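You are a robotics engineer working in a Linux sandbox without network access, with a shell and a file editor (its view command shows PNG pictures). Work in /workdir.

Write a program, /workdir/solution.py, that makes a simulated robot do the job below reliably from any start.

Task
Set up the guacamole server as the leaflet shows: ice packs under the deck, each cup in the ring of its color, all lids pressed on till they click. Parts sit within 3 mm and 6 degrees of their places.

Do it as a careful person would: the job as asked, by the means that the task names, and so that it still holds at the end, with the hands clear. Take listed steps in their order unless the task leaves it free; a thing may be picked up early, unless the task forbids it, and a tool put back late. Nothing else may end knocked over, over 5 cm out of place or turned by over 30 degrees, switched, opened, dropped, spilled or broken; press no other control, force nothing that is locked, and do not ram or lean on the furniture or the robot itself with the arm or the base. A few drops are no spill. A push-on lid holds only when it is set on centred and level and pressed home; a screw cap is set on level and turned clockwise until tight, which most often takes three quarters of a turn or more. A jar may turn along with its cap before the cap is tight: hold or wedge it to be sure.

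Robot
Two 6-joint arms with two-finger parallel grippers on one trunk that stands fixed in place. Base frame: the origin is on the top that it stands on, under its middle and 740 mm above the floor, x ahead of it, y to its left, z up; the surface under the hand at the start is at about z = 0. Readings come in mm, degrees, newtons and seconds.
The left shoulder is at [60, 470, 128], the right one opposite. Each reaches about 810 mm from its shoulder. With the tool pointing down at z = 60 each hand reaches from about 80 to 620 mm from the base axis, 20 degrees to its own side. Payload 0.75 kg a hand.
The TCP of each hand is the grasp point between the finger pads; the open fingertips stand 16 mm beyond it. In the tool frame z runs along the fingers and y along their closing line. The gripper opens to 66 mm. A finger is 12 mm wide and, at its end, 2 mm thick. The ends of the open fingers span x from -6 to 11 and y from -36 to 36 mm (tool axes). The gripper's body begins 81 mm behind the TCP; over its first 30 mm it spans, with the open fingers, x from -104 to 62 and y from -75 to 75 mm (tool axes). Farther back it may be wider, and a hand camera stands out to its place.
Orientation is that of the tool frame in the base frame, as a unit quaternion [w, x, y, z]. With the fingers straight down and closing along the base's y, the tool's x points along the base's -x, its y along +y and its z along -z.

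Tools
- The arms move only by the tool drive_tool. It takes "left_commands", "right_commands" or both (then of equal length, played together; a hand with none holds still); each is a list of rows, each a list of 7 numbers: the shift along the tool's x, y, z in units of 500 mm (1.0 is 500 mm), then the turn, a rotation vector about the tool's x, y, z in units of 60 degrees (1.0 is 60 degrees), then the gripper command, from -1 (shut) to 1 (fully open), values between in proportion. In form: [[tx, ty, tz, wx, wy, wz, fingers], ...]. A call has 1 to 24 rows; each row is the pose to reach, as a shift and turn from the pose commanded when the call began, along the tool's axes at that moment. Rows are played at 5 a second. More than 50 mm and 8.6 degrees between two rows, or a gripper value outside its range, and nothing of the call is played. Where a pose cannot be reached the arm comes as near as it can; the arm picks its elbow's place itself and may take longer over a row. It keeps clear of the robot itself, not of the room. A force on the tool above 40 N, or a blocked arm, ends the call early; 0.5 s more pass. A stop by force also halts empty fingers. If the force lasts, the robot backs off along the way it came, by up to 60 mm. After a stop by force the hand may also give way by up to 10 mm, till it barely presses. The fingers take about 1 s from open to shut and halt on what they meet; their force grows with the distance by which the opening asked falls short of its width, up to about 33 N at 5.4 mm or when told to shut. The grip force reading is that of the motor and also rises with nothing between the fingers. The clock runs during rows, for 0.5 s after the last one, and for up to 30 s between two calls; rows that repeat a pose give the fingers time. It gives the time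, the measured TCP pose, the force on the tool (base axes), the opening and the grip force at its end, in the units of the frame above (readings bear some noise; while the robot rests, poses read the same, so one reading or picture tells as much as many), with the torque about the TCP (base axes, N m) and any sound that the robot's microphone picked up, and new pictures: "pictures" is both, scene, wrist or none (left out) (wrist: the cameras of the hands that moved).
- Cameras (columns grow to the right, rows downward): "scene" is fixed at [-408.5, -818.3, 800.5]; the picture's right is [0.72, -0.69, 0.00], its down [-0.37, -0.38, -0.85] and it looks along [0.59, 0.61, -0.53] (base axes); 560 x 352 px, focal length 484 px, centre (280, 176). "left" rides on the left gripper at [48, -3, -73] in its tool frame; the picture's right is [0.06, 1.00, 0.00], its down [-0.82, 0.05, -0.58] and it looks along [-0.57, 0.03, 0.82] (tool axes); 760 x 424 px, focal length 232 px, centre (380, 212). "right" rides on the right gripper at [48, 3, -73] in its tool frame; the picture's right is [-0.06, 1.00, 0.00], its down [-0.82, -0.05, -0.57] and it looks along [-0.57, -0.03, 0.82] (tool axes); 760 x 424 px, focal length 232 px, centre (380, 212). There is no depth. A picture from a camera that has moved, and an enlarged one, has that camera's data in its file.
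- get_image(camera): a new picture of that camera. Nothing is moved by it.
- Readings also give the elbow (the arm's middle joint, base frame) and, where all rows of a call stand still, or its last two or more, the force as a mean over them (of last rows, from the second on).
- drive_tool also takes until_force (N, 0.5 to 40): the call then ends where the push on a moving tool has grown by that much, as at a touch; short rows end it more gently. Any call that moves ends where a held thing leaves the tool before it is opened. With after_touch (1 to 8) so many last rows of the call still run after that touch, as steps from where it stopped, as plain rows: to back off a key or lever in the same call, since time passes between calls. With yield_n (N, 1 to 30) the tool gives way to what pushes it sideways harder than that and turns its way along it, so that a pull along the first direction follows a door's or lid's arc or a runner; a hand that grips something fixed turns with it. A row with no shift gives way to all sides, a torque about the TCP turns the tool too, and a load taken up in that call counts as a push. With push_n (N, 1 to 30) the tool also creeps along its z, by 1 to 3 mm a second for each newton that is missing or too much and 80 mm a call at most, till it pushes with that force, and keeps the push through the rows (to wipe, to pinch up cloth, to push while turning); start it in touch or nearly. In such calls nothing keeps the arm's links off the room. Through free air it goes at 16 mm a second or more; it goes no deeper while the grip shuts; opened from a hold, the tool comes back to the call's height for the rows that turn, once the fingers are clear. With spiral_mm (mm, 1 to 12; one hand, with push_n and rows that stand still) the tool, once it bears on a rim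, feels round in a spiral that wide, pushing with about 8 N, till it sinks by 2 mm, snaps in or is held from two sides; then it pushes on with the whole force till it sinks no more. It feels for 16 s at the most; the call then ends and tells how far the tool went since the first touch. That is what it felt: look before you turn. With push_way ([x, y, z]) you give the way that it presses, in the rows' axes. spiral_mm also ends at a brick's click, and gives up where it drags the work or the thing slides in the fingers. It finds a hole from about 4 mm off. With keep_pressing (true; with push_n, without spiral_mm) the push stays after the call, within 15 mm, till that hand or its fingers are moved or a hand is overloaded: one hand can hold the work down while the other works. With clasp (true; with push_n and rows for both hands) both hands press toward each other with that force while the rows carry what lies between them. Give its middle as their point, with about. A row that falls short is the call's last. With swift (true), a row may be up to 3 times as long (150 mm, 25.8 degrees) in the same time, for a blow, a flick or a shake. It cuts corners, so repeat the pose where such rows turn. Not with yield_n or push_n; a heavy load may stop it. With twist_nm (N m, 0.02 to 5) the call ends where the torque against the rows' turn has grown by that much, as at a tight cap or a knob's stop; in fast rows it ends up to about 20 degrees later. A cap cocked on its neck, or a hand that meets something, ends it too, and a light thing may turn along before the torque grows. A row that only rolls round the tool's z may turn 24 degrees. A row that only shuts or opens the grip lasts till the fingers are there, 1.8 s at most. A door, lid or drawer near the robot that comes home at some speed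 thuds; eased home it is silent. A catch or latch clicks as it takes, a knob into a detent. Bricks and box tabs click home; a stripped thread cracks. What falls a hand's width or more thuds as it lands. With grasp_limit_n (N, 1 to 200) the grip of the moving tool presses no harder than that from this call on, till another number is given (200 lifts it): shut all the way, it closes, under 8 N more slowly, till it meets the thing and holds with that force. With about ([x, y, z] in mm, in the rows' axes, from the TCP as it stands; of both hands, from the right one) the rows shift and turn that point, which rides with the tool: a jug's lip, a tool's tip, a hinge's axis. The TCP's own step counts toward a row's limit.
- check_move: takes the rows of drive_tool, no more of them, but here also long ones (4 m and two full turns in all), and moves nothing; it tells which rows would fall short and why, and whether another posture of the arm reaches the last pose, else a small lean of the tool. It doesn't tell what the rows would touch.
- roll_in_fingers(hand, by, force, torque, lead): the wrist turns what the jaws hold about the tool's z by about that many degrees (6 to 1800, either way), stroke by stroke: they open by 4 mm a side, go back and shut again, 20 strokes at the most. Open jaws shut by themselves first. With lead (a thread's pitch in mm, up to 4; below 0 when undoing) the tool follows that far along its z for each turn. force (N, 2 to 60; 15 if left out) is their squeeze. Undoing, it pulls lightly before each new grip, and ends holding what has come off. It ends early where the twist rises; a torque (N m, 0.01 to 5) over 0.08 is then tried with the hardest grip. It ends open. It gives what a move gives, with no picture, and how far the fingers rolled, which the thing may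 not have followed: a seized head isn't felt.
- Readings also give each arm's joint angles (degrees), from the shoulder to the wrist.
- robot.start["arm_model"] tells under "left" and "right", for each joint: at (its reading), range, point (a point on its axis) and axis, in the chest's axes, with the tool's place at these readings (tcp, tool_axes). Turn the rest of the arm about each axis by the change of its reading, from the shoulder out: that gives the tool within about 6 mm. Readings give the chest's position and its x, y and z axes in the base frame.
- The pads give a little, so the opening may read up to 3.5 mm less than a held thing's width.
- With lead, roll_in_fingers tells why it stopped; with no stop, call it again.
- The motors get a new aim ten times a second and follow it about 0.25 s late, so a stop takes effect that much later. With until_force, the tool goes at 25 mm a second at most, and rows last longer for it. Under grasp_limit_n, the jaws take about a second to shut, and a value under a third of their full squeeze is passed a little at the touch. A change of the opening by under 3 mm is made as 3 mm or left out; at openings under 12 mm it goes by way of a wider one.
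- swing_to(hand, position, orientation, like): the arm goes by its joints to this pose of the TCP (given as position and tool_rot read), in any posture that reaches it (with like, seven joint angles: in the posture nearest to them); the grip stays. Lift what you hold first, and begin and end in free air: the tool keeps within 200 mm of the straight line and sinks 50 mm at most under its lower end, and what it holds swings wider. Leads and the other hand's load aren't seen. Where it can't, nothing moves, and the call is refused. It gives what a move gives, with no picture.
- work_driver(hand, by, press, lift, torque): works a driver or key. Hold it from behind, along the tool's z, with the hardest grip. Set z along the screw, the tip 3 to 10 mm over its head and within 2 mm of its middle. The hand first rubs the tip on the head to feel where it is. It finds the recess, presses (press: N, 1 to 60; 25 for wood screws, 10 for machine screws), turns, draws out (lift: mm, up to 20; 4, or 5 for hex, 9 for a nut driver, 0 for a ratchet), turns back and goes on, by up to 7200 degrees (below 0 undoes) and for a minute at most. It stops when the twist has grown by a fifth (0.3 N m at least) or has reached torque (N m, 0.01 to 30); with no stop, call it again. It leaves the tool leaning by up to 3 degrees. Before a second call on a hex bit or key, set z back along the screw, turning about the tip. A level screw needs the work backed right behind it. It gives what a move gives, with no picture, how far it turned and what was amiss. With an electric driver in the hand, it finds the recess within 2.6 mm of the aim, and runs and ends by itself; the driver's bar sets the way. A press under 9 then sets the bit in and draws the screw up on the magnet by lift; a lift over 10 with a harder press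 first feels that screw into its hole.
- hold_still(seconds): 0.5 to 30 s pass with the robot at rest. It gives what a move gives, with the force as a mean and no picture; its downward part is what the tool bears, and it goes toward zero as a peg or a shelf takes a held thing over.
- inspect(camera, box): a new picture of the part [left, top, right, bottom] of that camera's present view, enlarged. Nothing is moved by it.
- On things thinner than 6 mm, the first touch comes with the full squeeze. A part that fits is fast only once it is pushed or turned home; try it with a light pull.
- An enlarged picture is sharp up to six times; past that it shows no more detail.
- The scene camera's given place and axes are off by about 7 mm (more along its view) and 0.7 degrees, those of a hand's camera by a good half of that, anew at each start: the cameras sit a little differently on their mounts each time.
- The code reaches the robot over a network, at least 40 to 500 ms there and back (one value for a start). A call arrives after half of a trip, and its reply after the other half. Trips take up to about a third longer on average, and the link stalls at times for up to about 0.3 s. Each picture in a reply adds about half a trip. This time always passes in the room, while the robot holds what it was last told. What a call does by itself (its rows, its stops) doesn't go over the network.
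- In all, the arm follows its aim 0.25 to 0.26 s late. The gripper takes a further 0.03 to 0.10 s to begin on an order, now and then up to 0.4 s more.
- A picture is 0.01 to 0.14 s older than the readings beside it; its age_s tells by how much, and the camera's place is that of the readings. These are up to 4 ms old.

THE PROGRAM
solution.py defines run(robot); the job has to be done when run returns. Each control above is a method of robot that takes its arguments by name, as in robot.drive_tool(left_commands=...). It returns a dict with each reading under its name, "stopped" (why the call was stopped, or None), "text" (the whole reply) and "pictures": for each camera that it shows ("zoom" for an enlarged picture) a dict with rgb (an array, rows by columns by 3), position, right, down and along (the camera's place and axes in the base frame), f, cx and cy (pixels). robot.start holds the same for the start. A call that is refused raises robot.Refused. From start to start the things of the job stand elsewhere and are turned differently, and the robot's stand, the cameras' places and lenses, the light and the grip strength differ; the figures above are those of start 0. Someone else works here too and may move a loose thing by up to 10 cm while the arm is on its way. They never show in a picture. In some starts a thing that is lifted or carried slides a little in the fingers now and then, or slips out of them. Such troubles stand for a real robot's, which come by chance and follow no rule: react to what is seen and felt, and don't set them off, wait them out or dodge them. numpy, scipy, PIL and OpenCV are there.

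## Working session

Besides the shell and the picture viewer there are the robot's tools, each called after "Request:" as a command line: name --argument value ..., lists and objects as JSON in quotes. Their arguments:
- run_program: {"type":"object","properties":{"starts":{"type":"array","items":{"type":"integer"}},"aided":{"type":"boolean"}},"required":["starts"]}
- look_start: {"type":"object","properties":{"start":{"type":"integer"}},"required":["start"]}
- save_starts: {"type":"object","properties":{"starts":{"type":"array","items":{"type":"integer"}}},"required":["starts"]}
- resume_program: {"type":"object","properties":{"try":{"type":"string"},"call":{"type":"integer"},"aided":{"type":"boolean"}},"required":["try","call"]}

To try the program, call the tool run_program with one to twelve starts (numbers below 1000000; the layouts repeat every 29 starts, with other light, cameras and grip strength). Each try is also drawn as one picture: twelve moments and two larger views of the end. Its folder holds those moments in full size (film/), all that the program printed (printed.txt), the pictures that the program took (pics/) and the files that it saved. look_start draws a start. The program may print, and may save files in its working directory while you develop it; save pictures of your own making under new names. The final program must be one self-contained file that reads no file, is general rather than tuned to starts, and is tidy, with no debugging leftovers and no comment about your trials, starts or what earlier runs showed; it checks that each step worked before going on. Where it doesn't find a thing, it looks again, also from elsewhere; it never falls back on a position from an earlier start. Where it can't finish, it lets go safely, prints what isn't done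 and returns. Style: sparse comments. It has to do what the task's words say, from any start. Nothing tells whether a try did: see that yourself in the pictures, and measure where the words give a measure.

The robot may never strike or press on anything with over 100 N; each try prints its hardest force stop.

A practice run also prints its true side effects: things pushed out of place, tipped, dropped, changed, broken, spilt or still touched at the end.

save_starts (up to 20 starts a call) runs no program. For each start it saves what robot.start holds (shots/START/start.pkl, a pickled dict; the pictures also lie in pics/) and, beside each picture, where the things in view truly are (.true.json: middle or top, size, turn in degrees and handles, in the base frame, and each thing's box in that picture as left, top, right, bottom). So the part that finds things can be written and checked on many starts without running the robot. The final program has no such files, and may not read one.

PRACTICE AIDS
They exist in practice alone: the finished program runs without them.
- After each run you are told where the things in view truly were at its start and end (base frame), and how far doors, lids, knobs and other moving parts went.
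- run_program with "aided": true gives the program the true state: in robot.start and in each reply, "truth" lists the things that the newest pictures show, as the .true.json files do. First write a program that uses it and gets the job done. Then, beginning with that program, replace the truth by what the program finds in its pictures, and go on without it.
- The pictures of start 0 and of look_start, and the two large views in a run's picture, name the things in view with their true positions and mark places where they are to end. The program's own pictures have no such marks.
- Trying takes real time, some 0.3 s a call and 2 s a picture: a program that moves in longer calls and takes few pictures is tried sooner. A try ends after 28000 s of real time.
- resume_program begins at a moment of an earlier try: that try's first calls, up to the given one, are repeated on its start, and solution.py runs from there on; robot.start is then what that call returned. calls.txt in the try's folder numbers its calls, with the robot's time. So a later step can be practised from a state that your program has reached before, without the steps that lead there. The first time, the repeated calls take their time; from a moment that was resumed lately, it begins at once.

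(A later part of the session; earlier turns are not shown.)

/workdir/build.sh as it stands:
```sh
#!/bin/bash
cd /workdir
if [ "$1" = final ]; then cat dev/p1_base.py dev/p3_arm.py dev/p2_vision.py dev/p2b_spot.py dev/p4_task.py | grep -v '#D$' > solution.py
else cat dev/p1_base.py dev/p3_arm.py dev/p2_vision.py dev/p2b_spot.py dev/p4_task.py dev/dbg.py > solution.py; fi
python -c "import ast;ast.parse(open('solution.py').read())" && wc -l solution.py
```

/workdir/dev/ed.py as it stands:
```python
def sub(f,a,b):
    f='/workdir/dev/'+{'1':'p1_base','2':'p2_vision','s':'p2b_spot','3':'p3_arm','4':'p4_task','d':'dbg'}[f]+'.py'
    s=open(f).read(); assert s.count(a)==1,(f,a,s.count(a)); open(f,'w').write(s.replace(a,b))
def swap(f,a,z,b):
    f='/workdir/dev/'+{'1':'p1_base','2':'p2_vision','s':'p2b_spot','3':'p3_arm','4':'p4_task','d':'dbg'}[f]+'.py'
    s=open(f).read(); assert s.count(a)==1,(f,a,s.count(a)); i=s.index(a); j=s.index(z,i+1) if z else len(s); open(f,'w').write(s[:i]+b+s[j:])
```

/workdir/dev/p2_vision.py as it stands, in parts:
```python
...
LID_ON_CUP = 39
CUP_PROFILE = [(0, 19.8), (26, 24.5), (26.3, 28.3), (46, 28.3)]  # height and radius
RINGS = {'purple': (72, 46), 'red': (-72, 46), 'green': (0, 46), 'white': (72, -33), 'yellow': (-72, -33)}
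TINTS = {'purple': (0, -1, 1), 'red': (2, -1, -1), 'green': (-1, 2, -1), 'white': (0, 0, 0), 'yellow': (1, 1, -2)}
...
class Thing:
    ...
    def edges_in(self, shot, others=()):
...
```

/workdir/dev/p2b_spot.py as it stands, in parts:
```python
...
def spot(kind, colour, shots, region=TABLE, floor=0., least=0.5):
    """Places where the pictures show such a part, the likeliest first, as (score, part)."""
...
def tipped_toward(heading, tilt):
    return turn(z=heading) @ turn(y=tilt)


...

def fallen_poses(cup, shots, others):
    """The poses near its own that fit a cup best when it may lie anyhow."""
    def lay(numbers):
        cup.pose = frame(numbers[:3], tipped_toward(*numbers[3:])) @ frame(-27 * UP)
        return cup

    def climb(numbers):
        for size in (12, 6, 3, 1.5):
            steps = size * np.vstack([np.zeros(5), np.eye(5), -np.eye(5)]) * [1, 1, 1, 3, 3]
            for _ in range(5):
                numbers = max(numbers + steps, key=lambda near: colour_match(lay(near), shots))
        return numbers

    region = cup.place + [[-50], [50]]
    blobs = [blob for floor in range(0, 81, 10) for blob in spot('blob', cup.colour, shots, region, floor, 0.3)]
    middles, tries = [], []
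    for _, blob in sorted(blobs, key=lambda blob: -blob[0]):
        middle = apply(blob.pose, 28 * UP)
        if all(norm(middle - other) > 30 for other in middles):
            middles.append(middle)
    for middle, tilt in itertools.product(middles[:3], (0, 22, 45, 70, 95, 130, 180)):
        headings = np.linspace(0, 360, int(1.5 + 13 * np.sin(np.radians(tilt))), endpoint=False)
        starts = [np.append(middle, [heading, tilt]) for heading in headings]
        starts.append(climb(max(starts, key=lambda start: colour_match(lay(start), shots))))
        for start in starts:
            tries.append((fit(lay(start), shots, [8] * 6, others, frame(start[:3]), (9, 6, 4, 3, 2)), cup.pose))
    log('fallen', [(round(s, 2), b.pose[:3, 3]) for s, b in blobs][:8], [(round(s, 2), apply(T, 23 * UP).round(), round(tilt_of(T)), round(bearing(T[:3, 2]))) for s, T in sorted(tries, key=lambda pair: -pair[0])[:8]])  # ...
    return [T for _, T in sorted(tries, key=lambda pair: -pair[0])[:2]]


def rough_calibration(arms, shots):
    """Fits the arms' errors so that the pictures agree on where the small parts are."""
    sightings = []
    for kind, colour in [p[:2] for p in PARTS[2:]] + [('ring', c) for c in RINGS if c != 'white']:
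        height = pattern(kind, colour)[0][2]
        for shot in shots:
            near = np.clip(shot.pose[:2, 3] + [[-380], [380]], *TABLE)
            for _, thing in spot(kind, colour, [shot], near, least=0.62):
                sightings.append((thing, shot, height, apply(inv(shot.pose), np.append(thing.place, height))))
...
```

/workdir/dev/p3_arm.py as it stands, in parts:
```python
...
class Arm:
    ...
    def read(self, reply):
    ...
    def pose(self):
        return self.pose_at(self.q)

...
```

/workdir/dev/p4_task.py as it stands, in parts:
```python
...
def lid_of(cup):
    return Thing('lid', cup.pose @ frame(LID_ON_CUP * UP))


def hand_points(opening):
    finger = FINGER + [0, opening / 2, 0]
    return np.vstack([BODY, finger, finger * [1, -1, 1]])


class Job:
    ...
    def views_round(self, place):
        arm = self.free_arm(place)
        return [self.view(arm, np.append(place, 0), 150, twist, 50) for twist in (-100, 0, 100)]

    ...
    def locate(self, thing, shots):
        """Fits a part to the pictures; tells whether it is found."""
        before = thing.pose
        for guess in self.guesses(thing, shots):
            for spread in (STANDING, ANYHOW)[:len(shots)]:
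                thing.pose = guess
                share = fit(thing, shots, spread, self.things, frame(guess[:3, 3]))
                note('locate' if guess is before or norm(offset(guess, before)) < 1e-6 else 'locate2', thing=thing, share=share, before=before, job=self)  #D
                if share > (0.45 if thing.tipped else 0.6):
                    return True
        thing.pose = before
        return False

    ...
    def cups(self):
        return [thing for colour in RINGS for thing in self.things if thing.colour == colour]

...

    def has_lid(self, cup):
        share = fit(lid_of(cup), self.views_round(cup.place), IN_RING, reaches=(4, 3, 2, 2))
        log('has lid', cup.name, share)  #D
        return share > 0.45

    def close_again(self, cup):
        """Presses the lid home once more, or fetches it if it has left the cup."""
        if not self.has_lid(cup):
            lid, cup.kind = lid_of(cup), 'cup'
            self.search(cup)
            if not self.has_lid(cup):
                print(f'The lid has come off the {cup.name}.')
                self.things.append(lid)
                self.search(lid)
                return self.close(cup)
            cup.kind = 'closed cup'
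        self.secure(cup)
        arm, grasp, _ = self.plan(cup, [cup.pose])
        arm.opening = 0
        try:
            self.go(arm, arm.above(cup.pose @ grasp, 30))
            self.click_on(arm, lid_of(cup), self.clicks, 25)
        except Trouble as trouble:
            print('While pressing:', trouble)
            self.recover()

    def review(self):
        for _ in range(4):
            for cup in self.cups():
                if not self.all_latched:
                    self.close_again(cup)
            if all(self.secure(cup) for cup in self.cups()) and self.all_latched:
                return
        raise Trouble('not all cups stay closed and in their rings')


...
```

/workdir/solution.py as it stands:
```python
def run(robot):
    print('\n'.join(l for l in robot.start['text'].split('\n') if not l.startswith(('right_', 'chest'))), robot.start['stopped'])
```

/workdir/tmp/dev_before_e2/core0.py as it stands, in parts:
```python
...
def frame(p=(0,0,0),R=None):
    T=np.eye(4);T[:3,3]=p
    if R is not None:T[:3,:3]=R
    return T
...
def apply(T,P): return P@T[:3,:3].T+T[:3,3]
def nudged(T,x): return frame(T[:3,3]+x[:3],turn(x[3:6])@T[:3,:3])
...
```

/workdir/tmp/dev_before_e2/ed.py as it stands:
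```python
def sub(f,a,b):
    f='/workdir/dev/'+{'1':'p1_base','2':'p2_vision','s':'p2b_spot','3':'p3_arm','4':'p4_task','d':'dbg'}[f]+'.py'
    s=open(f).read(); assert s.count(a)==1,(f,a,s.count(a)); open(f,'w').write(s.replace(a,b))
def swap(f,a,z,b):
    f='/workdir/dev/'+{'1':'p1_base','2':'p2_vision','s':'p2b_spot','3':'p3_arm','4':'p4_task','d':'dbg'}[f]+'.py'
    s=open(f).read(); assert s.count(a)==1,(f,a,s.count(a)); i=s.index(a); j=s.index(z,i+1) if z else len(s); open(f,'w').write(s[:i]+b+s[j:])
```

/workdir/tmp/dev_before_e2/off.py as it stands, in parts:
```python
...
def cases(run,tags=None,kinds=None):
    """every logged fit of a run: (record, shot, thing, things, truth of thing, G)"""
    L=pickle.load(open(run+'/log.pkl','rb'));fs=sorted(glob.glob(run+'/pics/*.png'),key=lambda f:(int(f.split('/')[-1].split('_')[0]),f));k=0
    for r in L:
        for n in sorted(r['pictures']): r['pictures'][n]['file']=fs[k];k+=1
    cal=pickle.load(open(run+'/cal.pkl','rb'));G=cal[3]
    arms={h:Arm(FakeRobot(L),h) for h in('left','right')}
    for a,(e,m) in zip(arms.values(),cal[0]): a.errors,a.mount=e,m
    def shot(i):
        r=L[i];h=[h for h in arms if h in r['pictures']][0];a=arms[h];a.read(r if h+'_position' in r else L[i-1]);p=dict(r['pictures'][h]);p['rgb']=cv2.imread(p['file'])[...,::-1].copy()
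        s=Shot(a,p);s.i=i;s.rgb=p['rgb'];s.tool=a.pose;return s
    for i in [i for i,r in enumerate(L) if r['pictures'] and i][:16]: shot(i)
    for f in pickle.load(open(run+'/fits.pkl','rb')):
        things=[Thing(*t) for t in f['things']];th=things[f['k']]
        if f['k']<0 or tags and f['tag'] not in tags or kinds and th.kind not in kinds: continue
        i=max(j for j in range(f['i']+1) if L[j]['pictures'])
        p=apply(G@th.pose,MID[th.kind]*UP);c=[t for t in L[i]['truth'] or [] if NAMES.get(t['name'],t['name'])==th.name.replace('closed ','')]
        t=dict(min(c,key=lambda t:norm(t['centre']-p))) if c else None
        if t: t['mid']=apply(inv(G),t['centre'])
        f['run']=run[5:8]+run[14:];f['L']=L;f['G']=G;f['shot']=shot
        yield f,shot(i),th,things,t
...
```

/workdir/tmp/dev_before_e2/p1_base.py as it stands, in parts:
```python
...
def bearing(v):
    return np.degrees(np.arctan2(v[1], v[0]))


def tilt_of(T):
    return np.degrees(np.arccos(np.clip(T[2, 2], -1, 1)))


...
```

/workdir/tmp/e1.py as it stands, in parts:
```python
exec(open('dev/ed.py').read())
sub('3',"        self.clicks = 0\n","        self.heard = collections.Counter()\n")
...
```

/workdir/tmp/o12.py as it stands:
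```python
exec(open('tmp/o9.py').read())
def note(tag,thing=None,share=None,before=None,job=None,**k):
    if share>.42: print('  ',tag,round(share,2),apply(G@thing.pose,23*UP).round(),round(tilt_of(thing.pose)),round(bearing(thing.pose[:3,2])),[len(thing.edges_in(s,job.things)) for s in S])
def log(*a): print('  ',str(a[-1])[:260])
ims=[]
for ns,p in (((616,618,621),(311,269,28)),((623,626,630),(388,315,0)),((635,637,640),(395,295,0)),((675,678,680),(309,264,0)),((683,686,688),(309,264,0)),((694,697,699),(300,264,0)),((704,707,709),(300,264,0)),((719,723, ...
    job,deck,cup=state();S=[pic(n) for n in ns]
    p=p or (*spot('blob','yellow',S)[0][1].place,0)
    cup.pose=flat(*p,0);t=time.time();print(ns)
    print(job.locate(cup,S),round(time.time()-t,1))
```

View /workdir/tmp/a.png

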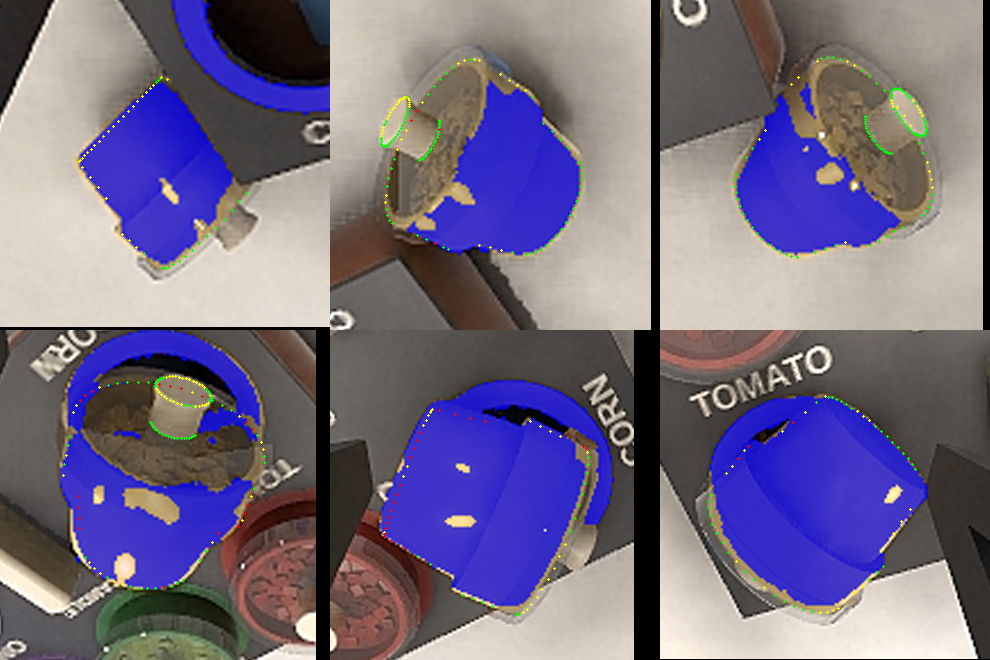

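```bash
cd /workdir; cp tmp/dev_before_e2/p2b_spot.py dev/p2b_spot.py; cat > tmp/e3.py <<'EOF'
exec(open('dev/ed.py').read())
sub('2',"CUP_PROFILE = [(0, 19.8), (26, 24.5), (26.3, 28.3), (46, 28.3)]  # height and radius\n","")
swap('s',"def fallen_poses(","def rough_calibration(",'''def fallen_poses(cup, shots, others):
    """The poses near its own that fit a cup best when it may lie anyhow."""
    region = cup.place + [[-50], [50]]
    blobs = [blob for floor in range(0, 81, 10) for blob in spot('blob', cup.colour, shots, region, floor, 0.3)]
    middles = []
    for _, blob in sorted(blobs, key=lambda blob: -blob[0]):
        middle = apply(blob.pose, 28 * UP)
        if all(norm(middle - other) > 22 for other in middles):
            middles.append(middle)
    poses = [frame(middle, tipped_toward(heading, tilt)) @ frame(-24 * UP)
             for middle in middles[:3] for tilt in (0, 22, 48, 74, 98, 180)
             for heading in np.linspace(0, 360, int(1.5 + 13 * np.sin(np.radians(tilt))), endpoint=False)]
    for reaches, kept in (((16, 12, 9, 6, 4, 2), 24), ((16, 12, 12, 9, 9, 6, 6, 4, 3, 2), 2)):
        tries = []
        for cup.pose in poses:
            tries.append((fit(cup, shots, [8] * 6, others, frame(apply(cup.pose, 27 * UP)), reaches), cup.pose))
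        poses = [T for _, T in sorted(tries, key=lambda pair: -pair[0])[:kept]]
    log('fallen', [(round(s, 2), b.pose[:3, 3]) for s, b in blobs][:8], [(round(s, 2), apply(T, 23 * UP).round(), round(tilt_of(T)), round(bearing(T[:3, 2]))) for s, T in sorted(tries, key=lambda pair: -pair[0])[:8]])  #D
    return poses


''')
sub('s',"        for cup.pose in poses:\n            tries.append((fit(cup, shots, [8] * 6, others, frame(apply(cup.pose, 27 * UP)), reaches), cup.pose))\n",
"        for pose in poses:\n            cup.pose = pose\n            tries.append((fit(cup, shots, [8] * 6, others, frame(apply(pose, 27 * UP)), reaches), cup.pose))\n")
EOF
python tmp/e3.py; python tmp/o12.py | cut -c1-200; grep -h -A3 "fallen" runs/04[26]*/log.txt runs/025*/log.txt | grep -v fallen | sed 's/  */ /g' | cut -c1-160
```

```text
(616, 618, 621)
   []
False 0.6
(623, 626, 630)
   [(0.81, array([390., 313.,  28.]), 76, 111), (0.48, array([390., 311.,  29.]), 51, 132), (0.48, array([390., 314.,  25.]), 64, 178), (0.44, array([392., 314.,  31.]), 111, 138), (0.43, array([391.,
   locate2 0.8 [385. 318.  28.] 76 111 [49, 132, 127]
True 9.4
(635, 637, 640)
   [(0.77, array([390., 314.,  27.]), 75, 111), (0.75, array([390., 313.,  28.]), 77, 111), (0.43, array([389., 309.,  22.]), 66, 135), (0.42, array([390., 312.,  23.]), 61, 173), (0.4, array([391., 3
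   locate2 0.75 [385. 318.  27.] 75 111 [108, 133, 129]
True 9.0
(675, 678, 680)
   [(0.41, array([299., 265.,  69.]), 80, -99), (0.39, array([298., 263.,  78.]), 66, -28), (0.37, array([293., 267.,  63.]), 92, -70), (0.35, array([301., 265.,  73.]), 71, -65), (0.35, array([302., 
   locate2 0.46 [296. 268.  69.] 80 -99 [122, 103, 98]
True 10.3
(683, 686, 688)
   [(0.63, array([300., 265.,  77.]), 95, 11), (0.59, array([300., 265.,  77.]), 94, 10), (0.51, array([301., 265.,  76.]), 96, 4), (0.48, array([310., 267.,  78.]), 103, -173), (0.43, array([304., 26
   locate2 0.63 [296. 269.  77.] 95 12 [134, 64, 63]
True 11.3
(694, 697, 699)
   [(0.67, array([300., 265.,  77.]), 95, 11), (0.5, array([311., 272.,  32.]), 60, -81), (0.48, array([308., 268.,  63.]), 97, 88), (0.46, array([302., 269.,  84.]), 56, -93), (0.45, array([308., 268
   locate2 0.69 [296. 269.  77.] 95 11 [130, 63, 46]
True 11.3
(704, 707, 709)
   [(0.67, array([300., 266.,  78.]), 95, 10), (0.66, array([300., 266.,  78.]), 95, 10), (0.45, array([304., 269.,  69.]), 78, -5), (0.44, array([308., 268.,  65.]), 98, 88), (0.44, array([308., 268.
   locate2 0.69 [296. 269.  78.] 95 11 [131, 64, 51]
True 12.4
(719, 723, 725)
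   [(0.57, array([304., 261.,  78.]), 92, 30), (0.47, array([318., 268.,  62.]), 97, 93), (0.43, array([317., 282.,  40.]), 51, -154), (0.42, array([308., 266.,  68.]), 101, -71), (0.42, array([317., 
   locate2 0.56 [300. 265.  78.] 92 30 [130, 60, 57]
True 11.4
(790, 793, 795)
   [(0.73, array([489., 603.,  28.]), 76, 55), (0.65, array([489., 603.,  28.]), 75, 55), (0.64, array([489., 603.,  28.]), 75, 55), (0.42, array([492., 610.,  18.]), 102, -47), (0.4, array([488., 603
   locate2 0.76 [481. 608.  28.] 76 55 [131, 60, 132]
True 5.5
[268 520s] locate2 green cup 0.77 [ -0.1 -14.7 21.6 44.7 62.5 -43.3] err [-0.7 0.8 0.7] tilt 74 74.6
[268 520s] plan green cup [133.61 -43.92] direct 25.82 best 25.82 right 50.0 False
[268 520s] route right 2.62 [153.6 -79.97 118.91] [175.45 -52.95 136.96] 
--
[153 322s] locate2 purple cup 0.12 [-48.3 30. 40.7 54.1 47.2 -90. ] err [21.6 0.3 24. ] tilt 74 63.5
[153 322s] locate2 purple cup 0.15 [-48.3 29.8 40.2 54. 47.9 -91.5] err [21.4 0.1 23.4] tilt 74 63.6
[153 322s] locate2 purple cup 0.18 [-71.2 -4.3 61.2 -20.6 86.8 17.6] err [23.1 -4.2 34.7] tilt 74 88.7
--
[161 348s] locate2 purple cup 0.87 [ 12.2 -22.8 22.8 -74.9 40.5 93.5] err [-0.3 -0.4 2.1] tilt 74 73.9
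[161 348s] plan purple cup [ 379.69 -235.28] direct 18.73 best 18.73 right 30.0 False
[161 348s] route right 2.62 [ 358.67 -194.46 116.85] [ 382.22 -219.57 133.43] 
--
[242 564s] locate2 white cup 0.7 [-1.1 -0.8 2.1 -1. 0.1 2.1] err [ 1.6 -2.1 2.1] tilt 0 1.0
[242 564s] route right 2.62 [ 564.46 -232.14 99.21] [ 572.91 -254.89 124.6 ] 
[244 573s] miss 33 [-1.36 -0.78 -0.4 -0.15 0.19 0.08] [-13.3 -6.2 -1.5]
--
[209 468s] locate2 green cup 0.26 [ 56.8 -18. 43.8 -56.1 43.6 91.9] err [-21.9 -8.9 31.2] tilt 0 62.6
[209 468s] locate2 green cup 0.27 [ 58.2 -17.3 42. -55.6 42.7 93.8] err [-20.8 -8.5 29.8] tilt 0 61.5
[209 468s] locate2 green cup 0.2 [ 50.3 1.1 -1.4 -11.8 10.1 61. ] err [-22.4 -3.7 -2.4] tilt 0 14.9
--
[296 648s] locate2 white cup 0.67 [ 1. -0.1 0.6 -2.2 0.2 0.1] err [ 0.6 -0.7 0.5] tilt 0 2.2
[296 648s] route right 2.62 [ 299.03 -303.19 97.67] [ 316.19 -321.79 123.83] 
[299 659s] miss 33 [ 0.81 -0.35 -0.88 -0.13 0.04 -0.21] [1.6 1.6 4.3]
--
[224 429s] locate2 white cup 0.72 [-0.5 -5. 1.2 -6.7 0.3 -0.7] err [ 0.3 -3.5 1. ] tilt 0 6.7
[224 429s] route right 2.62 [ 445.18 -208.49 97.99] [ 462.79 -226.66 124. ] 
[226 438s] miss 33 [-0.75 -0.56 -2.29 0.04 0.08 0.26] [1.3 0.7 4.5]
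```

```bash
cd /workdir; cat runs/0[3-4]*/log.txt | grep "locate.* tilt" | sed 's/  */ /g' | awk '$(NF-1)>13 && $NF>13' | sed 's/\[[^]]*\]//g' | tr '\n' ';' | cut -c1-1500; echo; cat > tmp/o14.py <<'EOF'
exec(open('dev/off.py').read())
def log(*a): print('  ',str(a[-1])[:170])
for run,i in (('042_start43',268),('046_start78',161),('025_start10',242),('025_start36',296),('025_start38',224)):
    for f,s,th,things,t in cases('runs/'+run,kinds=['cup']):
        if f['i']==i:
            L=f['L'];S=[f['shot'](j) for j in [j for j in range(i+1) if L[j]['pictures']][-3:]];th.pose=f['before']
            print(run,th.name,t['mid'],t['tilt']);fallen_poses(th,S,things);break
EOF
python tmp/o14.py
python - <<'EOF'
exec(open('/workdir/dev/ed.py').read())
sub('4',"                if share > (0.45 if thing.tipped else 0.6):\n","                if share > (0.6 if not thing.tipped else 0.52 if thing.colour and shots[1:] else 0.45):\n")
EOF
cat > tmp/r9.sh <<'EOF'
python dev/resume.py 062_start1009 9999 "deck.pose=nudged(deck.pose,np.array([1,-7,0,0,0,2.]));a=job.arms[0];job.arms[1].parked=True;a.heard=collections.Counter(snap=5,pop=1)
$1
job.review();print('reviewed',job.clicks)" | tail -1
EOF
bash tmp/r9.sh pass
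```

```text
 locate2 green cup 0.77  err  tilt 74 74.6; locate green cup 0.78  err  tilt 74 75.0; locate2 purple cup 0.12  err  tilt 74 63.5; locate2 purple cup 0.15  err  tilt 74 63.6; locate2 purple cup 0.18  err  tilt 74 88.7; locate2 purple cup 0.14  err  tilt 74 84.1; locate2 purple cup 0.87  err  tilt 74 73.9; locate purple cup 0.92  err  tilt 74 73.9;

042_start43 green cup [145.12 -64.16  27.  ] 74
   [(0.77, array([144., -63.,  28.]), 75, -61), (0.76, array([144., -63.,  28.]), 75, -61), (0.76, array([144., -63.,  27.]), 75, -61), (0.75, array([144., -63.,  27.]), 75,
046_start78 purple cup [ 369.83 -215.22   27.  ] 74
   [(0.88, array([ 370., -216.,   29.]), 74, 117), (0.87, array([ 370., -216.,   29.]), 74, 117), (0.87, array([ 370., -216.,   29.]), 74, 117), (0.87, array([ 370., -216., 
025_start10 white cup [ 563.35 -230.23   23.  ] 0
   [(0.75, array([ 565., -232.,   26.]), 1, -90), (0.75, array([ 565., -232.,   26.]), 1, -90), (0.75, array([ 565., -232.,   26.]), 1, -90), (0.75, array([ 565., -232.,   2
025_start36 white cup [ 298.62 -303.36   23.  ] 0
   [(0.9, array([ 299., -303.,   25.]), 0, 65), (0.9, array([ 299., -303.,   25.]), 0, 66), (0.9, array([ 299., -303.,   25.]), 0, 63), (0.9, array([ 299., -303.,   25.]), 0
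025_start38 white cup [ 444.87 -207.8    23.  ] 0
   [(0.92, array([ 445., -209.,   25.]), 1, 42), (0.92, array([ 445., -209.,   25.]), 1, 42), (0.92, array([ 445., -209.,   25.]), 1, 41), (0.92, array([ 445., -209.,   25.]
1640 solution.py
```

Request:
resume_program --try "050_start1009" --call 771 --aided true

```text
start 1009: the program ran to its end; ended at 1807 s after 83 calls; force stops 0; side effects: none; picture: runs/065_start1009/film.png
truly, at the start (base frame, mm): ice tub middle [235.0, 244.0, 25.0], turned 176.0 degrees; ice pack middle [511.0, 483.0, 10.0], turned -135.0 degrees; ice pack middle [439.0, 299.0, 10.0], turned 26.0 degrees; cup deck middle [308.0, 558.0, 18.0], turned 0.0 degrees; green cup middle [539.0, -82.0, 23.0], turned 76.0 degrees; red cup middle [420.0, -53.0, 23.0], turned 109.0 degrees; purple cup middle [134.0, -263.0, 23.0], turned -142.0 degrees; yellow cup middle [482.0, -173.0, 23.0], turned -66.0 degrees; white cup middle [218.0, 27.0, 23.0], turned -11.0 degrees; cup lid middle [333.0, 48.0, 11.0], turned 115.0 degrees; cup lid middle [123.0, -137.0, 11.0], turned 45.0 degrees; cup lid middle [289.0, -189.0, 11.0], turned -6.0 degrees; cup lid middle [384.0, -163.0, 11.0], turned 91.0 degrees; cup lid middle [457.0, 102.0, 11.0], turned 137.0 degrees; tall glass middle [427.0, -380.0, 45.0], turned -90.0 degrees; tall glass middle [342.0, -380.0, 45.0], turned -90.0 degrees
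truly, at the end (base frame, mm): ice tub middle [236.0, 238.0, 25.0], turned 178.0 degrees; cup deck middle [236.0, 238.0, 61.0], turned 178.0 degrees; green cup middle [235.0, 192.0, 51.0], turned -76.0 degrees; red cup middle [306.0, 191.0, 51.0], turned 146.0 degrees; purple cup middle [163.0, 194.0, 51.0], turned 72.0 degrees; yellow cup middle [309.0, 269.0, 51.0], turned -159.0 degrees; white cup middle [164.0, 273.0, 51.0], turned -28.0 degrees; cup lid middle [164.0, 273.0, 78.0], turned 104.0 degrees; cup lid middle [163.0, 194.0, 78.0], turned 74.0 degrees; cup lid middle [235.0, 192.0, 78.0], turned 4.0 degrees; cup lid middle [306.0, 191.0, 78.0], turned 147.0 degrees; cup lid middle [309.0, 269.0, 78.0], turned 8.0 degrees; tall glass middle [342.0, -380.0, 45.0], turned -90.0 degrees; sprouting rack middle [317.0, -570.0, 41.0], turned -90.0 degrees; pit collar middle [254.0, -380.0, 12.0], turned -90.0 degrees; tall glass middle [427.0, -380.0, 45.0], turned -90.0 degrees
reviewed 6
```

```bash
cd /workdir; grep "has lid\|press\|TEXT\|ODD\|Trace\|Error" runs/065_start1009/log.txt | sed 's/  */ /g' | cut -c1-200 | head -50; grep arrived runs/065_start1009/log.txt | awk '{printf "%s ",$4}'
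```

```text
[11 1679s] has lid purple closed cup 0.97
[19 1693s] press 7 [ 0.24 0.24 -2.18 0.08 -0.11 0.1 ] [0.6 0.5 3.1]
[20 1694s] press 10 [ 0.41 -0.24 -1.6 0.05 0.2 0.03] [ 1.1 -2. 14.2]
[21 1696s] press 13 [ 0.41 -0.3 -1.61 0.3 0.15 0.03] [-1.6 3.3 14. ]
[22 1697s] press 16 [ 0.41 -0.3 -1.61 0.3 0.15 0.03] [-0.7 0. 22. ]
[23 1699s] press 19 [ 0.32 -0.32 -1.6 0.22 0.07 0.19] [-1.4 -0.1 25.8]
[24 1700s] press 22 [ 0.3 -0.31 -1.61 0.21 0.22 0.19] [-2.5 3.1 26.1]
[25 1702s] press 25 [ 0.3 -0.31 -1.61 0.21 0.22 0.19] [-1.7 -0.8 33.5]
[35 1723s] has lid red closed cup 0.99
[43 1737s] press 7 [-0.44 0.49 -2. -0.14 -0.05 0.03] [0.1 0.1 9. ]
[44 1739s] press 10 [-0.57 0.62 -1.92 -0.03 0.15 0.03] [ 1.7 -0.7 16.7]
[45 1740s] press 13 [-0.59 0.64 -1.93 0.02 0.25 0.03] [ 0.3 -0.6 18.6]
[46 1742s] press 16 [-0.6 0.56 -1.94 0.18 0.3 0.03] [ 0.7 -2.5 22.3]
[47 1743s] press 19 [-0.6 0.56 -1.94 0.18 0.3 0.03] [ 0.9 -0.9 23. ]
[48 1744s] press 22 [-0.6 0.46 -1.94 0.18 0.3 0.03] [ 1.6 -2.8 28.7]
[49 1746s] press 25 [-0.7 0.46 -1.94 0.18 0.3 0.03] [ 0.6 -0.8 30.2]
[60 1769s] has lid green closed cup 0.98
[68 1783s] press 7 [ 0.32 0.62 -3. 0.29 0.05 -0.03] [ 1. -1.6 11.9]
[69 1784s] press 10 [ 0.41 0.75 -2.81 0.44 0.1 -0.03] [ 0.8 -0.7 19. ]
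[70 1786s] TEXT heard: snap
[70 1786s] press 13 [ 0.51 0.35 -2. 0.44 0.1 -0.03] [ 0.8 -2.9 20.9]
2.77 2.91 1.09 0.39 2.2 1.54 1.77 0.51 1.04 0.34 1.74 1.22 1.28 1.94 1.6 2.07 2.32 2.61 3.03 1.55 1.83 
```

```bash
cd /workdir; python - <<'EOF'
exec(open('/workdir/dev/ed.py').read())
sub('4',"    def close_again(self, cup):\n","    def close_again(self, cup, force):\n")
sub('4',"self.clicks, 25)","self.clicks, force)")
sub('4',"        for _ in range(4):\n            for cup in self.cups():\n","        for force in (22, 25, 28, 31):\n            for cup in self.cups():\n")
sub('4',"self.close_again(cup)","self.close_again(cup, force)")
EOF
bash tmp/r9.sh pass
```

```text
1640 solution.py
```

Request:
resume_program --try "050_start1009" --call 614 --aided true

```text
start 1009: the program ran to its end; ended at 1512 s after 131 calls; force stops 0; side effects: none; picture: runs/066_start1009/film.png
truly, at the start (base frame, mm): ice tub middle [235.0, 244.0, 25.0], turned 176.0 degrees; ice pack middle [511.0, 483.0, 10.0], turned -135.0 degrees; ice pack middle [439.0, 299.0, 10.0], turned 26.0 degrees; cup deck middle [308.0, 558.0, 18.0], turned 0.0 degrees; green cup middle [539.0, -82.0, 23.0], turned 76.0 degrees; red cup middle [420.0, -53.0, 23.0], turned 109.0 degrees; purple cup middle [134.0, -263.0, 23.0], turned -142.0 degrees; yellow cup middle [482.0, -173.0, 23.0], turned -66.0 degrees; white cup middle [218.0, 27.0, 23.0], turned -11.0 degrees; cup lid middle [333.0, 48.0, 11.0], turned 115.0 degrees; cup lid middle [123.0, -137.0, 11.0], turned 45.0 degrees; cup lid middle [289.0, -189.0, 11.0], turned -6.0 degrees; cup lid middle [384.0, -163.0, 11.0], turned 91.0 degrees; cup lid middle [457.0, 102.0, 11.0], turned 137.0 degrees;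 tall glass middle [427.0, -380.0, 45.0], turned -90.0 degrees; tall glass middle [342.0, -380.0, 45.0], turned -90.0 degrees
truly, at the end (base frame, mm): ice tub middle [236.0, 238.0, 25.0], turned 178.0 degrees; cup deck middle [235.0, 239.0, 61.0], turned 178.0 degrees; green cup middle [234.0, 192.0, 51.0], turned -76.0 degrees; red cup middle [306.0, 189.0, 51.0], turned 147.0 degrees; purple cup middle [162.0, 196.0, 51.0], turned 69.0 degrees; yellow cup middle [309.0, 269.0, 51.0], turned -29.0 degrees; white cup middle [163.0, 275.0, 51.0], turned -37.0 degrees; cup lid middle [163.0, 275.0, 78.0], turned 95.0 degrees; cup lid middle [162.0, 196.0, 78.0], turned 71.0 degrees; cup lid middle [234.0, 192.0, 78.0], turned 5.0 degrees; cup lid middle [306.0, 189.0, 78.0], turned 148.0 degrees; cup lid middle [309.0, 269.0, 78.0], turned 139.0 degrees; tall glass middle [342.0, -380.0, 45.0], turned -90.0 degrees; sprouting rack middle [317.0, -570.0, 41.0], turned -90.0 degrees; pit collar middle [254.0, -380.0, 12.0], turned -90.0 degrees; tall glass middle [427.0, -380.0, 45.0], turned -90.0 degrees
The yellow closed cup has left its ring.
reviewed 6
```

```bash
cd /workdir; R=$(ls -d runs/*/ | tail -1); echo $R; grep "has lid\|TEXT\|ODD\|Trace\|Error\|plan\|TROUBLE\|gripped\|in hand\|down" $R/log.txt | sed 's/  */ /g' | cut -c1-170 | head -50; bash tmp/r9.sh "g=job.cups()[2];g.kind='cup';l=lid_of(g);job.things.append(l);P=flat(230,100,0,0);a,_=job.pick(l,[P]);job.set_down(a,l,[P]);job.things.remove(l);g.kind='closed cup'"
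```

```text
runs/066_start1009/
[11 1267s] has lid purple closed cup 0.99
[14 1274s] plan purple closed cup [165.22 193.67] direct 0.28 best 0.28 left 0.0 False
[34 1310s] has lid red closed cup 0.97
[37 1317s] plan red closed cup [308.95 188.14] direct 0.1 best 0.1 left 0.0 False
[58 1355s] has lid green closed cup 0.96
[61 1362s] plan green closed cup [237.25 190.73] direct 0.06 best 0.06 left 0.0 False
[69 1374s] TEXT heard: snap
[83 1396s] SITS yellow closed cup 0.27 0.35 -0.06 ODD
[86 1403s] SITS yellow closed cup 0.25 0.37 0.3 ODD
[93 1419s] plan yellow closed cup [277.44 260.47] direct 20.99 best 20.99 left 50.0 False
[103 1458s] gripped yellow closed cup 14.4 [-0.4 0.11 -1.31 0.14 0.38 0.05]
[104 1461s] TRUE in hand yellow closed cup [29.4 -1.1 34.9] tilt 91 [297.0, 268.0, 129.0] w 14.4
[105 1462s] in hand yellow closed cup 0.65 [-0.8 -0.6 0.4 0.4 -1.8 -0.5] err [-0.5 1.2 2.5] tilt 91 94.0
[108 1470s] in hand yellow closed cup 0.65 [-1.3 0.3 1.2 0.4 -2.4 -0.3] err [-0.8 0.5 1.4] tilt 3 2.2
[114 1480s] down yellow closed cup [ 0.3 0.7 1.1 -0.5 0.3 0.6] F [ 3.4 -2.5 19.6]
1640 solution.py
```

Request:
resume_program --try "050_start1009" --call 771 --aided true

```text
start 1009: the program ran to its end; ended at 2633 s after 534 calls; force stops 1, the hardest at 42 N; side effects: none; picture: runs/067_start1009/film.png
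truly, at the start (base frame, mm): ice tub middle [235.0, 244.0, 25.0], turned 176.0 degrees; ice pack middle [511.0, 483.0, 10.0], turned -135.0 degrees; ice pack middle [439.0, 299.0, 10.0], turned 26.0 degrees; cup deck middle [308.0, 558.0, 18.0], turned 0.0 degrees; green cup middle [539.0, -82.0, 23.0], turned 76.0 degrees; red cup middle [420.0, -53.0, 23.0], turned 109.0 degrees; purple cup middle [134.0, -263.0, 23.0], turned -142.0 degrees; yellow cup middle [482.0, -173.0, 23.0], turned -66.0 degrees; white cup middle [218.0, 27.0, 23.0], turned -11.0 degrees; cup lid middle [333.0, 48.0, 11.0], turned 115.0 degrees; cup lid middle [123.0, -137.0, 11.0], turned 45.0 degrees; cup lid middle [289.0, -189.0, 11.0], turned -6.0 degrees; cup lid middle [384.0, -163.0, 11.0], turned 91.0 degrees; cup lid middle [457.0, 102.0, 11.0], turned 137.0 degrees; tall glass middle [427.0, -380.0, 45.0], turned -90.0 degrees; tall glass middle [342.0, -380.0, 45.0], turned -90.0 degrees
truly, at the end (base frame, mm): ice tub middle [236.0, 238.0, 25.0], turned 178.0 degrees; cup deck middle [237.0, 238.0, 61.0], turned 178.0 degrees; green cup middle [236.0, 193.0, 51.0], turned -77.0 degrees; red cup middle [307.0, 190.0, 51.0], turned 146.0 degrees; purple cup middle [164.0, 194.0, 51.0], turned 71.0 degrees; yellow cup middle [309.0, 268.0, 51.0], turned -159.0 degrees; white cup middle [165.0, 273.0, 51.0], turned -28.0 degrees; cup lid middle [165.0, 273.0, 78.0], turned 104.0 degrees; cup lid middle [164.0, 194.0, 78.0], turned 73.0 degrees; cup lid middle [226.0, 104.0, 11.0], turned 6.0 degrees; cup lid middle [307.0, 190.0, 78.0], turned 147.0 degrees; cup lid middle [309.0, 268.0, 78.0], turned 8.0 degrees; tall glass middle [342.0, -380.0, 45.0], turned -90.0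 degrees; sprouting rack middle [317.0, -570.0, 41.0], turned -90.0 degrees; pit collar middle [254.0, -380.0, 12.0], turned -90.0 degrees; tall glass middle [427.0, -380.0, 45.0], turned -90.0 degrees
While pressing: the left hand was stopped: stopped in row 3 (left hand): the force on the tool passed its limit at 42 N (the readings are from after the stop); the commanded pose is now the measured one
EXC ^^^^^^^^^^^^^^^^^^^^^^^^^^^^^^^^^^^^^^^^^^^^^^^^^^^^^^^^^^^^^^^^^^^^^^^^^^^^^^^^^^^^^^^^
  File "<string>", line 3, in <module>
  File "solution.py", line 1506, in review
    raise Trouble('not all cups stay closed and in their rings')
<run_path>.Trouble: not all cups stay closed and in their rings
```

```bash
cd /workdir; R=$(ls -d runs/*/ | tail -1); echo $R; grep "has lid\|TEXT\|ODD\|Trace\|Error\|plan\|TROUBLE\|gripped\|locate.* lid\|locate.* cup" $R/log.txt | sed 's/  */ /g' | cut -c1-170 | head -40
```

```text
runs/067_start1009/
[2 1657s] plan lid [237.5 189.29] direct 3.32 best 3.32 left 0.0 False
[4 1662s] locate lid 1.0 [ 1. 0.2 -0.2 0. 0. 0. ] err [-0.1 0.7 -1.8] tilt 0 0.0
[12 1674s] gripped lid 14.4 [ 1.21 -0.02 -0.48 -0.03 -0.22 0.02]
[31 1713s] has lid purple closed cup 0.99
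[34 1720s] plan purple closed cup [165.58 192.85] direct 0.16 best 0.16 left 0.0 False
[54 1757s] has lid red closed cup 0.98
[57 1763s] plan red closed cup [309.92 187.62] direct 0.08 best 0.08 left 0.0 False
[78 1801s] has lid green closed cup 0.51
[81 1808s] plan green closed cup [238.1 190.32] direct 0.06 best 0.06 left 0.0 False
[99 1841s] has lid white closed cup 0.97
[102 1847s] plan white closed cup [169.03 271.73] direct 0.16 best 0.16 left 0.0 False
[122 1883s] has lid yellow closed cup 0.96
[125 1890s] plan yellow closed cup [312.59 266.44] direct 0.2 best 0.2 left 0.0 False
[157 1945s] has lid purple closed cup 0.99
[160 1952s] plan purple closed cup [166.01 192.95] direct 0.28 best 0.28 left 0.0 False
[181 1990s] has lid red closed cup 0.98
[184 1996s] plan red closed cup [309.91 187.17] direct 0.14 best 0.14 left 0.0 False
[206 2036s] has lid green closed cup 0.59
[209 2042s] plan green closed cup [237.98 189.74] direct 0.12 best 0.12 left 0.0 False
[227 2076s] has lid white closed cup 0.96
[230 2082s] plan white closed cup [168.98 271.83] direct 0.17 best 0.17 left 0.0 False
[251 2120s] has lid yellow closed cup 0.97
[254 2126s] plan yellow closed cup [313.22 266.51] direct 0.17 best 0.17 left 0.0 False
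[285 2180s] has lid purple closed cup 0.96
[288 2186s] plan purple closed cup [166.12 192.66] direct 0.2 best 0.2 left 0.0 False
[309 2224s] has lid red closed cup 0.98
[312 2231s] plan red closed cup [310.1 187.24] direct 0.1 best 0.1 left 0.0 False
[334 2270s] has lid green closed cup 0.58
[337 2276s] plan green closed cup [238.52 189.72] direct 0.25 best 0.25 left 0.0 False
[355 2310s] has lid white closed cup 0.94
[358 2317s] plan white closed cup [168.7 271.79] direct 0.08 best 0.08 left 0.0 False
[378 2353s] has lid yellow closed cup 0.98
[381 2360s] plan yellow closed cup [313.05 266.25] direct 0.14 best 0.14 left 0.0 False
[413 2416s] has lid purple closed cup 0.97
[416 2422s] plan purple closed cup [166.24 192.32] direct 0.09 best 0.09 left 0.0 False
[438 2462s] has lid red closed cup 0.99
[441 2469s] plan red closed cup [310.98 187.14] direct 0.26 best 0.26 left 0.0 False
[462 2506s] has lid green closed cup 0.55
[465 2513s] plan green closed cup [238.54 189.76] direct 0.33 best 0.33 left 0.0 False
[483 2546s] has lid white closed cup 0.98
```

```bash
cd /workdir; cat runs/04*/log.txt | grep "locate lid" | awk '$5>0.6{print $5}' | sort -n | awk '{a[NR]=$1}END{print NR,a[1],a[2],a[3],a[5],a[10],a[int(NR/2)]}'; cat > tmp/o15.py <<'EOF'
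exec(open('dev/off.py').read())
pos=collections.defaultdict(list);neg=collections.defaultdict(list);neg2=collections.defaultdict(list)
for run in sorted(glob.glob('runs/04[3-6]_*')):
    if not os.path.exists(run+'/fits.pkl'): continue
    C=list(cases(run,tags=['sits'],kinds=['cup','closed cup']))
    if len(C)<18: continue
    things=C[-1][3]
    for cup in [t for t in things if t.colour]:
        S=sorted([c[1] for c in C[-5:]],key=lambda s:-len(lid_of(cup).edges_in(s)))[:3]
        pos[cup.colour].append(fit(lid_of(cup),S,IN_RING,reaches=(4,3,2,2)))
        S=[c[1] for c in C if any(t.colour==cup.colour and t.kind=='cup' and t.pose[2,3]>20 for t in c[3])]
        S=sorted(S,key=lambda s:-len(lid_of(cup).edges_in(s)))[:3]
        neg[cup.colour].append(fit(lid_of(cup),S,IN_RING,reaches=(4,3,2,2)));neg2[cup.colour].append(fit(lid_of(cup),S,ANYHOW))
for c in pos: print(c,len(pos[c]),np.sort(pos[c])[:5],np.sort(neg[c])[-5:],np.sort(neg2[c])[-5:])
EOF
python tmp/o15.py
```

```text
191 0.71 0.74 0.74 0.75 0.78 0.96
purple 25 [0.92 0.93 0.93 0.93 0.94] [0.6  0.6  0.62 0.63 0.66] [0.62 0.62 0.69 0.72 0.72]
red 25 [0.85 0.89 0.9  0.91 0.91] [0.56 0.56 0.61 0.61 0.64] [0.59 0.61 0.62 0.62 0.63]
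green 25 [0.72 0.79 0.91 0.92 0.93] [0.55 0.55 0.56 0.62 0.63] [0.61 0.63 0.64 0.66 0.73]
white 25 [0.82 0.84 0.85 0.87 0.87] [0.61 0.63 0.65 0.67 0.69] [0.71 0.71 0.72 0.75 0.79]
yellow 25 [0.76 0.89 0.9  0.9  0.92] [0.64 0.65 0.67 0.68 0.7 ] [0.69 0.71 0.73 0.78 0.79]
```

```bash
cd /workdir; python - <<'EOF'
exec(open('/workdir/dev/ed.py').read())
sub('4',"share > (0.6 if not thing.tipped else 0.52 if thing.colour and shots[1:] else 0.45):","share > least_share(thing, shots):")
sub('4',"def hand_points(opening):",'''def least_share(thing, shots):
    """How much of its outline a part has to show to count as found."""
    if thing.kind == 'lid' and thing.pose[2, 3] > 20:  # chopped food is full of stray edges
        return 0.76
    if thing.tipped:
        return 0.52 if thing.colour and len(shots) > 1 else 0.45
    return 0.6


def hand_points(opening):''')
swap('4',"    def has_lid(","    def close_again(",'''    def has_lid(self, cup):
        lid, shots = lid_of(cup), self.views_round(cup.place)
        log('has lid', cup.name, fit(lid_of(cup), shots, IN_RING, reaches=(4, 3, 2, 2)))  #D
        return fit(lid, shots, IN_RING, reaches=(4, 3, 2, 2)) > least_share(lid, shots)

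''')
EOF
bash tmp/r9.sh "g=job.cups()[2];g.kind='cup';l=lid_of(g);job.things.append(l);P=flat(230,100,0,0);a,_=job.pick(l,[P]);job.set_down(a,l,[P]);job.things.remove(l);g.kind='closed cup';job.close_again(g,22)"
```

```text
1649 solution.py
```

Request:
resume_program --try "050_start1009" --call 771 --aided true

```text
start 1009: the program ran to its end; ended at 1853 s after 101 calls; force stops 0; side effects: none; picture: runs/068_start1009/film.png
truly, at the start (base frame, mm): ice tub middle [235.0, 244.0, 25.0], turned 176.0 degrees; ice pack middle [511.0, 483.0, 10.0], turned -135.0 degrees; ice pack middle [439.0, 299.0, 10.0], turned 26.0 degrees; cup deck middle [308.0, 558.0, 18.0], turned 0.0 degrees; green cup middle [539.0, -82.0, 23.0], turned 76.0 degrees; red cup middle [420.0, -53.0, 23.0], turned 109.0 degrees; purple cup middle [134.0, -263.0, 23.0], turned -142.0 degrees; yellow cup middle [482.0, -173.0, 23.0], turned -66.0 degrees; white cup middle [218.0, 27.0, 23.0], turned -11.0 degrees; cup lid middle [333.0, 48.0, 11.0], turned 115.0 degrees; cup lid middle [123.0, -137.0, 11.0], turned 45.0 degrees; cup lid middle [289.0, -189.0, 11.0], turned -6.0 degrees; cup lid middle [384.0, -163.0, 11.0], turned 91.0 degrees; cup lid middle [457.0, 102.0, 11.0], turned 137.0 degrees; tall glass middle [427.0, -380.0, 45.0], turned -90.0 degrees; tall glass middle [342.0, -380.0, 45.0], turned -90.0 degrees
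truly, at the end (base frame, mm): ice tub middle [236.0, 238.0, 25.0], turned 178.0 degrees; cup deck middle [236.0, 238.0, 61.0], turned 178.0 degrees; green cup middle [235.0, 193.0, 51.0], turned -77.0 degrees; red cup middle [306.0, 191.0, 51.0], turned 146.0 degrees; purple cup middle [163.0, 194.0, 51.0], turned 72.0 degrees; yellow cup middle [309.0, 269.0, 51.0], turned -159.0 degrees; white cup middle [164.0, 273.0, 51.0], turned -28.0 degrees; cup lid middle [164.0, 273.0, 78.0], turned 104.0 degrees; cup lid middle [163.0, 194.0, 78.0], turned 74.0 degrees; cup lid middle [235.0, 193.0, 78.0], turned 19.0 degrees; cup lid middle [306.0, 191.0, 78.0], turned 147.0 degrees; cup lid middle [309.0, 269.0, 78.0], turned 8.0 degrees; tall glass middle [342.0, -380.0, 45.0], turned -90.0 degrees; sprouting rack middle [317.0, -570.0, 41.0], turned -90.0 degrees; pit collar middle [254.0, -380.0, 12.0], turned -90.0 degrees; tall glass middle [427.0, -380.0, 45.0], turned -90.0 degrees
The lid has come off the green cup.
reviewed 6
```

```bash
cd /workdir; R=$(ls -d runs/*/ | tail -1); echo $R; grep "has lid\|TEXT\|ODD\|Trace\|Error\|plan\|TROUBLE\|gripped\|locate.* lid\|locate.* cup" $R/log.txt | sed 's/  */ /g' | cut -c1-150 | head -24
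```

```text
runs/068_start1009/
[2 1657s] plan lid [237.5 189.29] direct 3.32 best 3.32 left 0.0 False
[4 1662s] locate lid 0.98 [ 1.1 0.2 -0.2 0. 0. 0. ] err [ 0. 0.7 -1.8] tilt 0 0.0
[12 1675s] gripped lid 14.4 [ 1.1 -0.04 -0.02 0.12 -0.19 0.02]
[29 1711s] has lid green closed cup 0.52
[38 1734s] locate green cup 0.9 [ 1.3 1.4 -0. 0. 0. 0. ] err [ 0.2 0.9 -0.2] tilt 0 0.0
[47 1756s] has lid green cup 0.54
[56 1778s] locate lid 0.56 [ 0.4 -0.4 0.1 0. -0. 0. ] err [71.3 -1.9 -0.5] tilt 0 0.1
[56 1778s] locate lid 0.56 [ 1.4 0.4 -0.2 3.7 -3.5 0. ] err [-71.3 1.3 -0.9] tilt 0 5.1
[56 1778s] locate2 lid 0.96 [ -7.8 -88.9 -67.2 0.1 0. 2.5] err [-0.2 0.6 -0.8] tilt 0 0.1
[59 1785s] plan lid [229.67 100.41] direct 2.34 best 2.34 left 0.0 False
[61 1789s] locate lid 1.0 [-0.2 0.4 -0.3 0. 0. 0. ] err [-0.4 1. -1.1] tilt 0 0.1
[69 1802s] gripped lid 14.1 [ 0.07 0.67 -2.69 0.15 0.05 0.4 ]
[88 1832s] TEXT heard: snap
```

```bash
cd /workdir; ./build.sh final; awk 'length>120' solution.py; grep -n "log(\|note(\|traceback\|open(\|pickle" solution.py | grep -v np.log; python -m pyflakes solution.py 2>&1 | head; cp solution.py tmp/final_b.py; diff tmp/final_a.py solution.py | grep -c '^[<>]'
```

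```text
1508 solution.py
python3.13: No module named pyflakes
132
```

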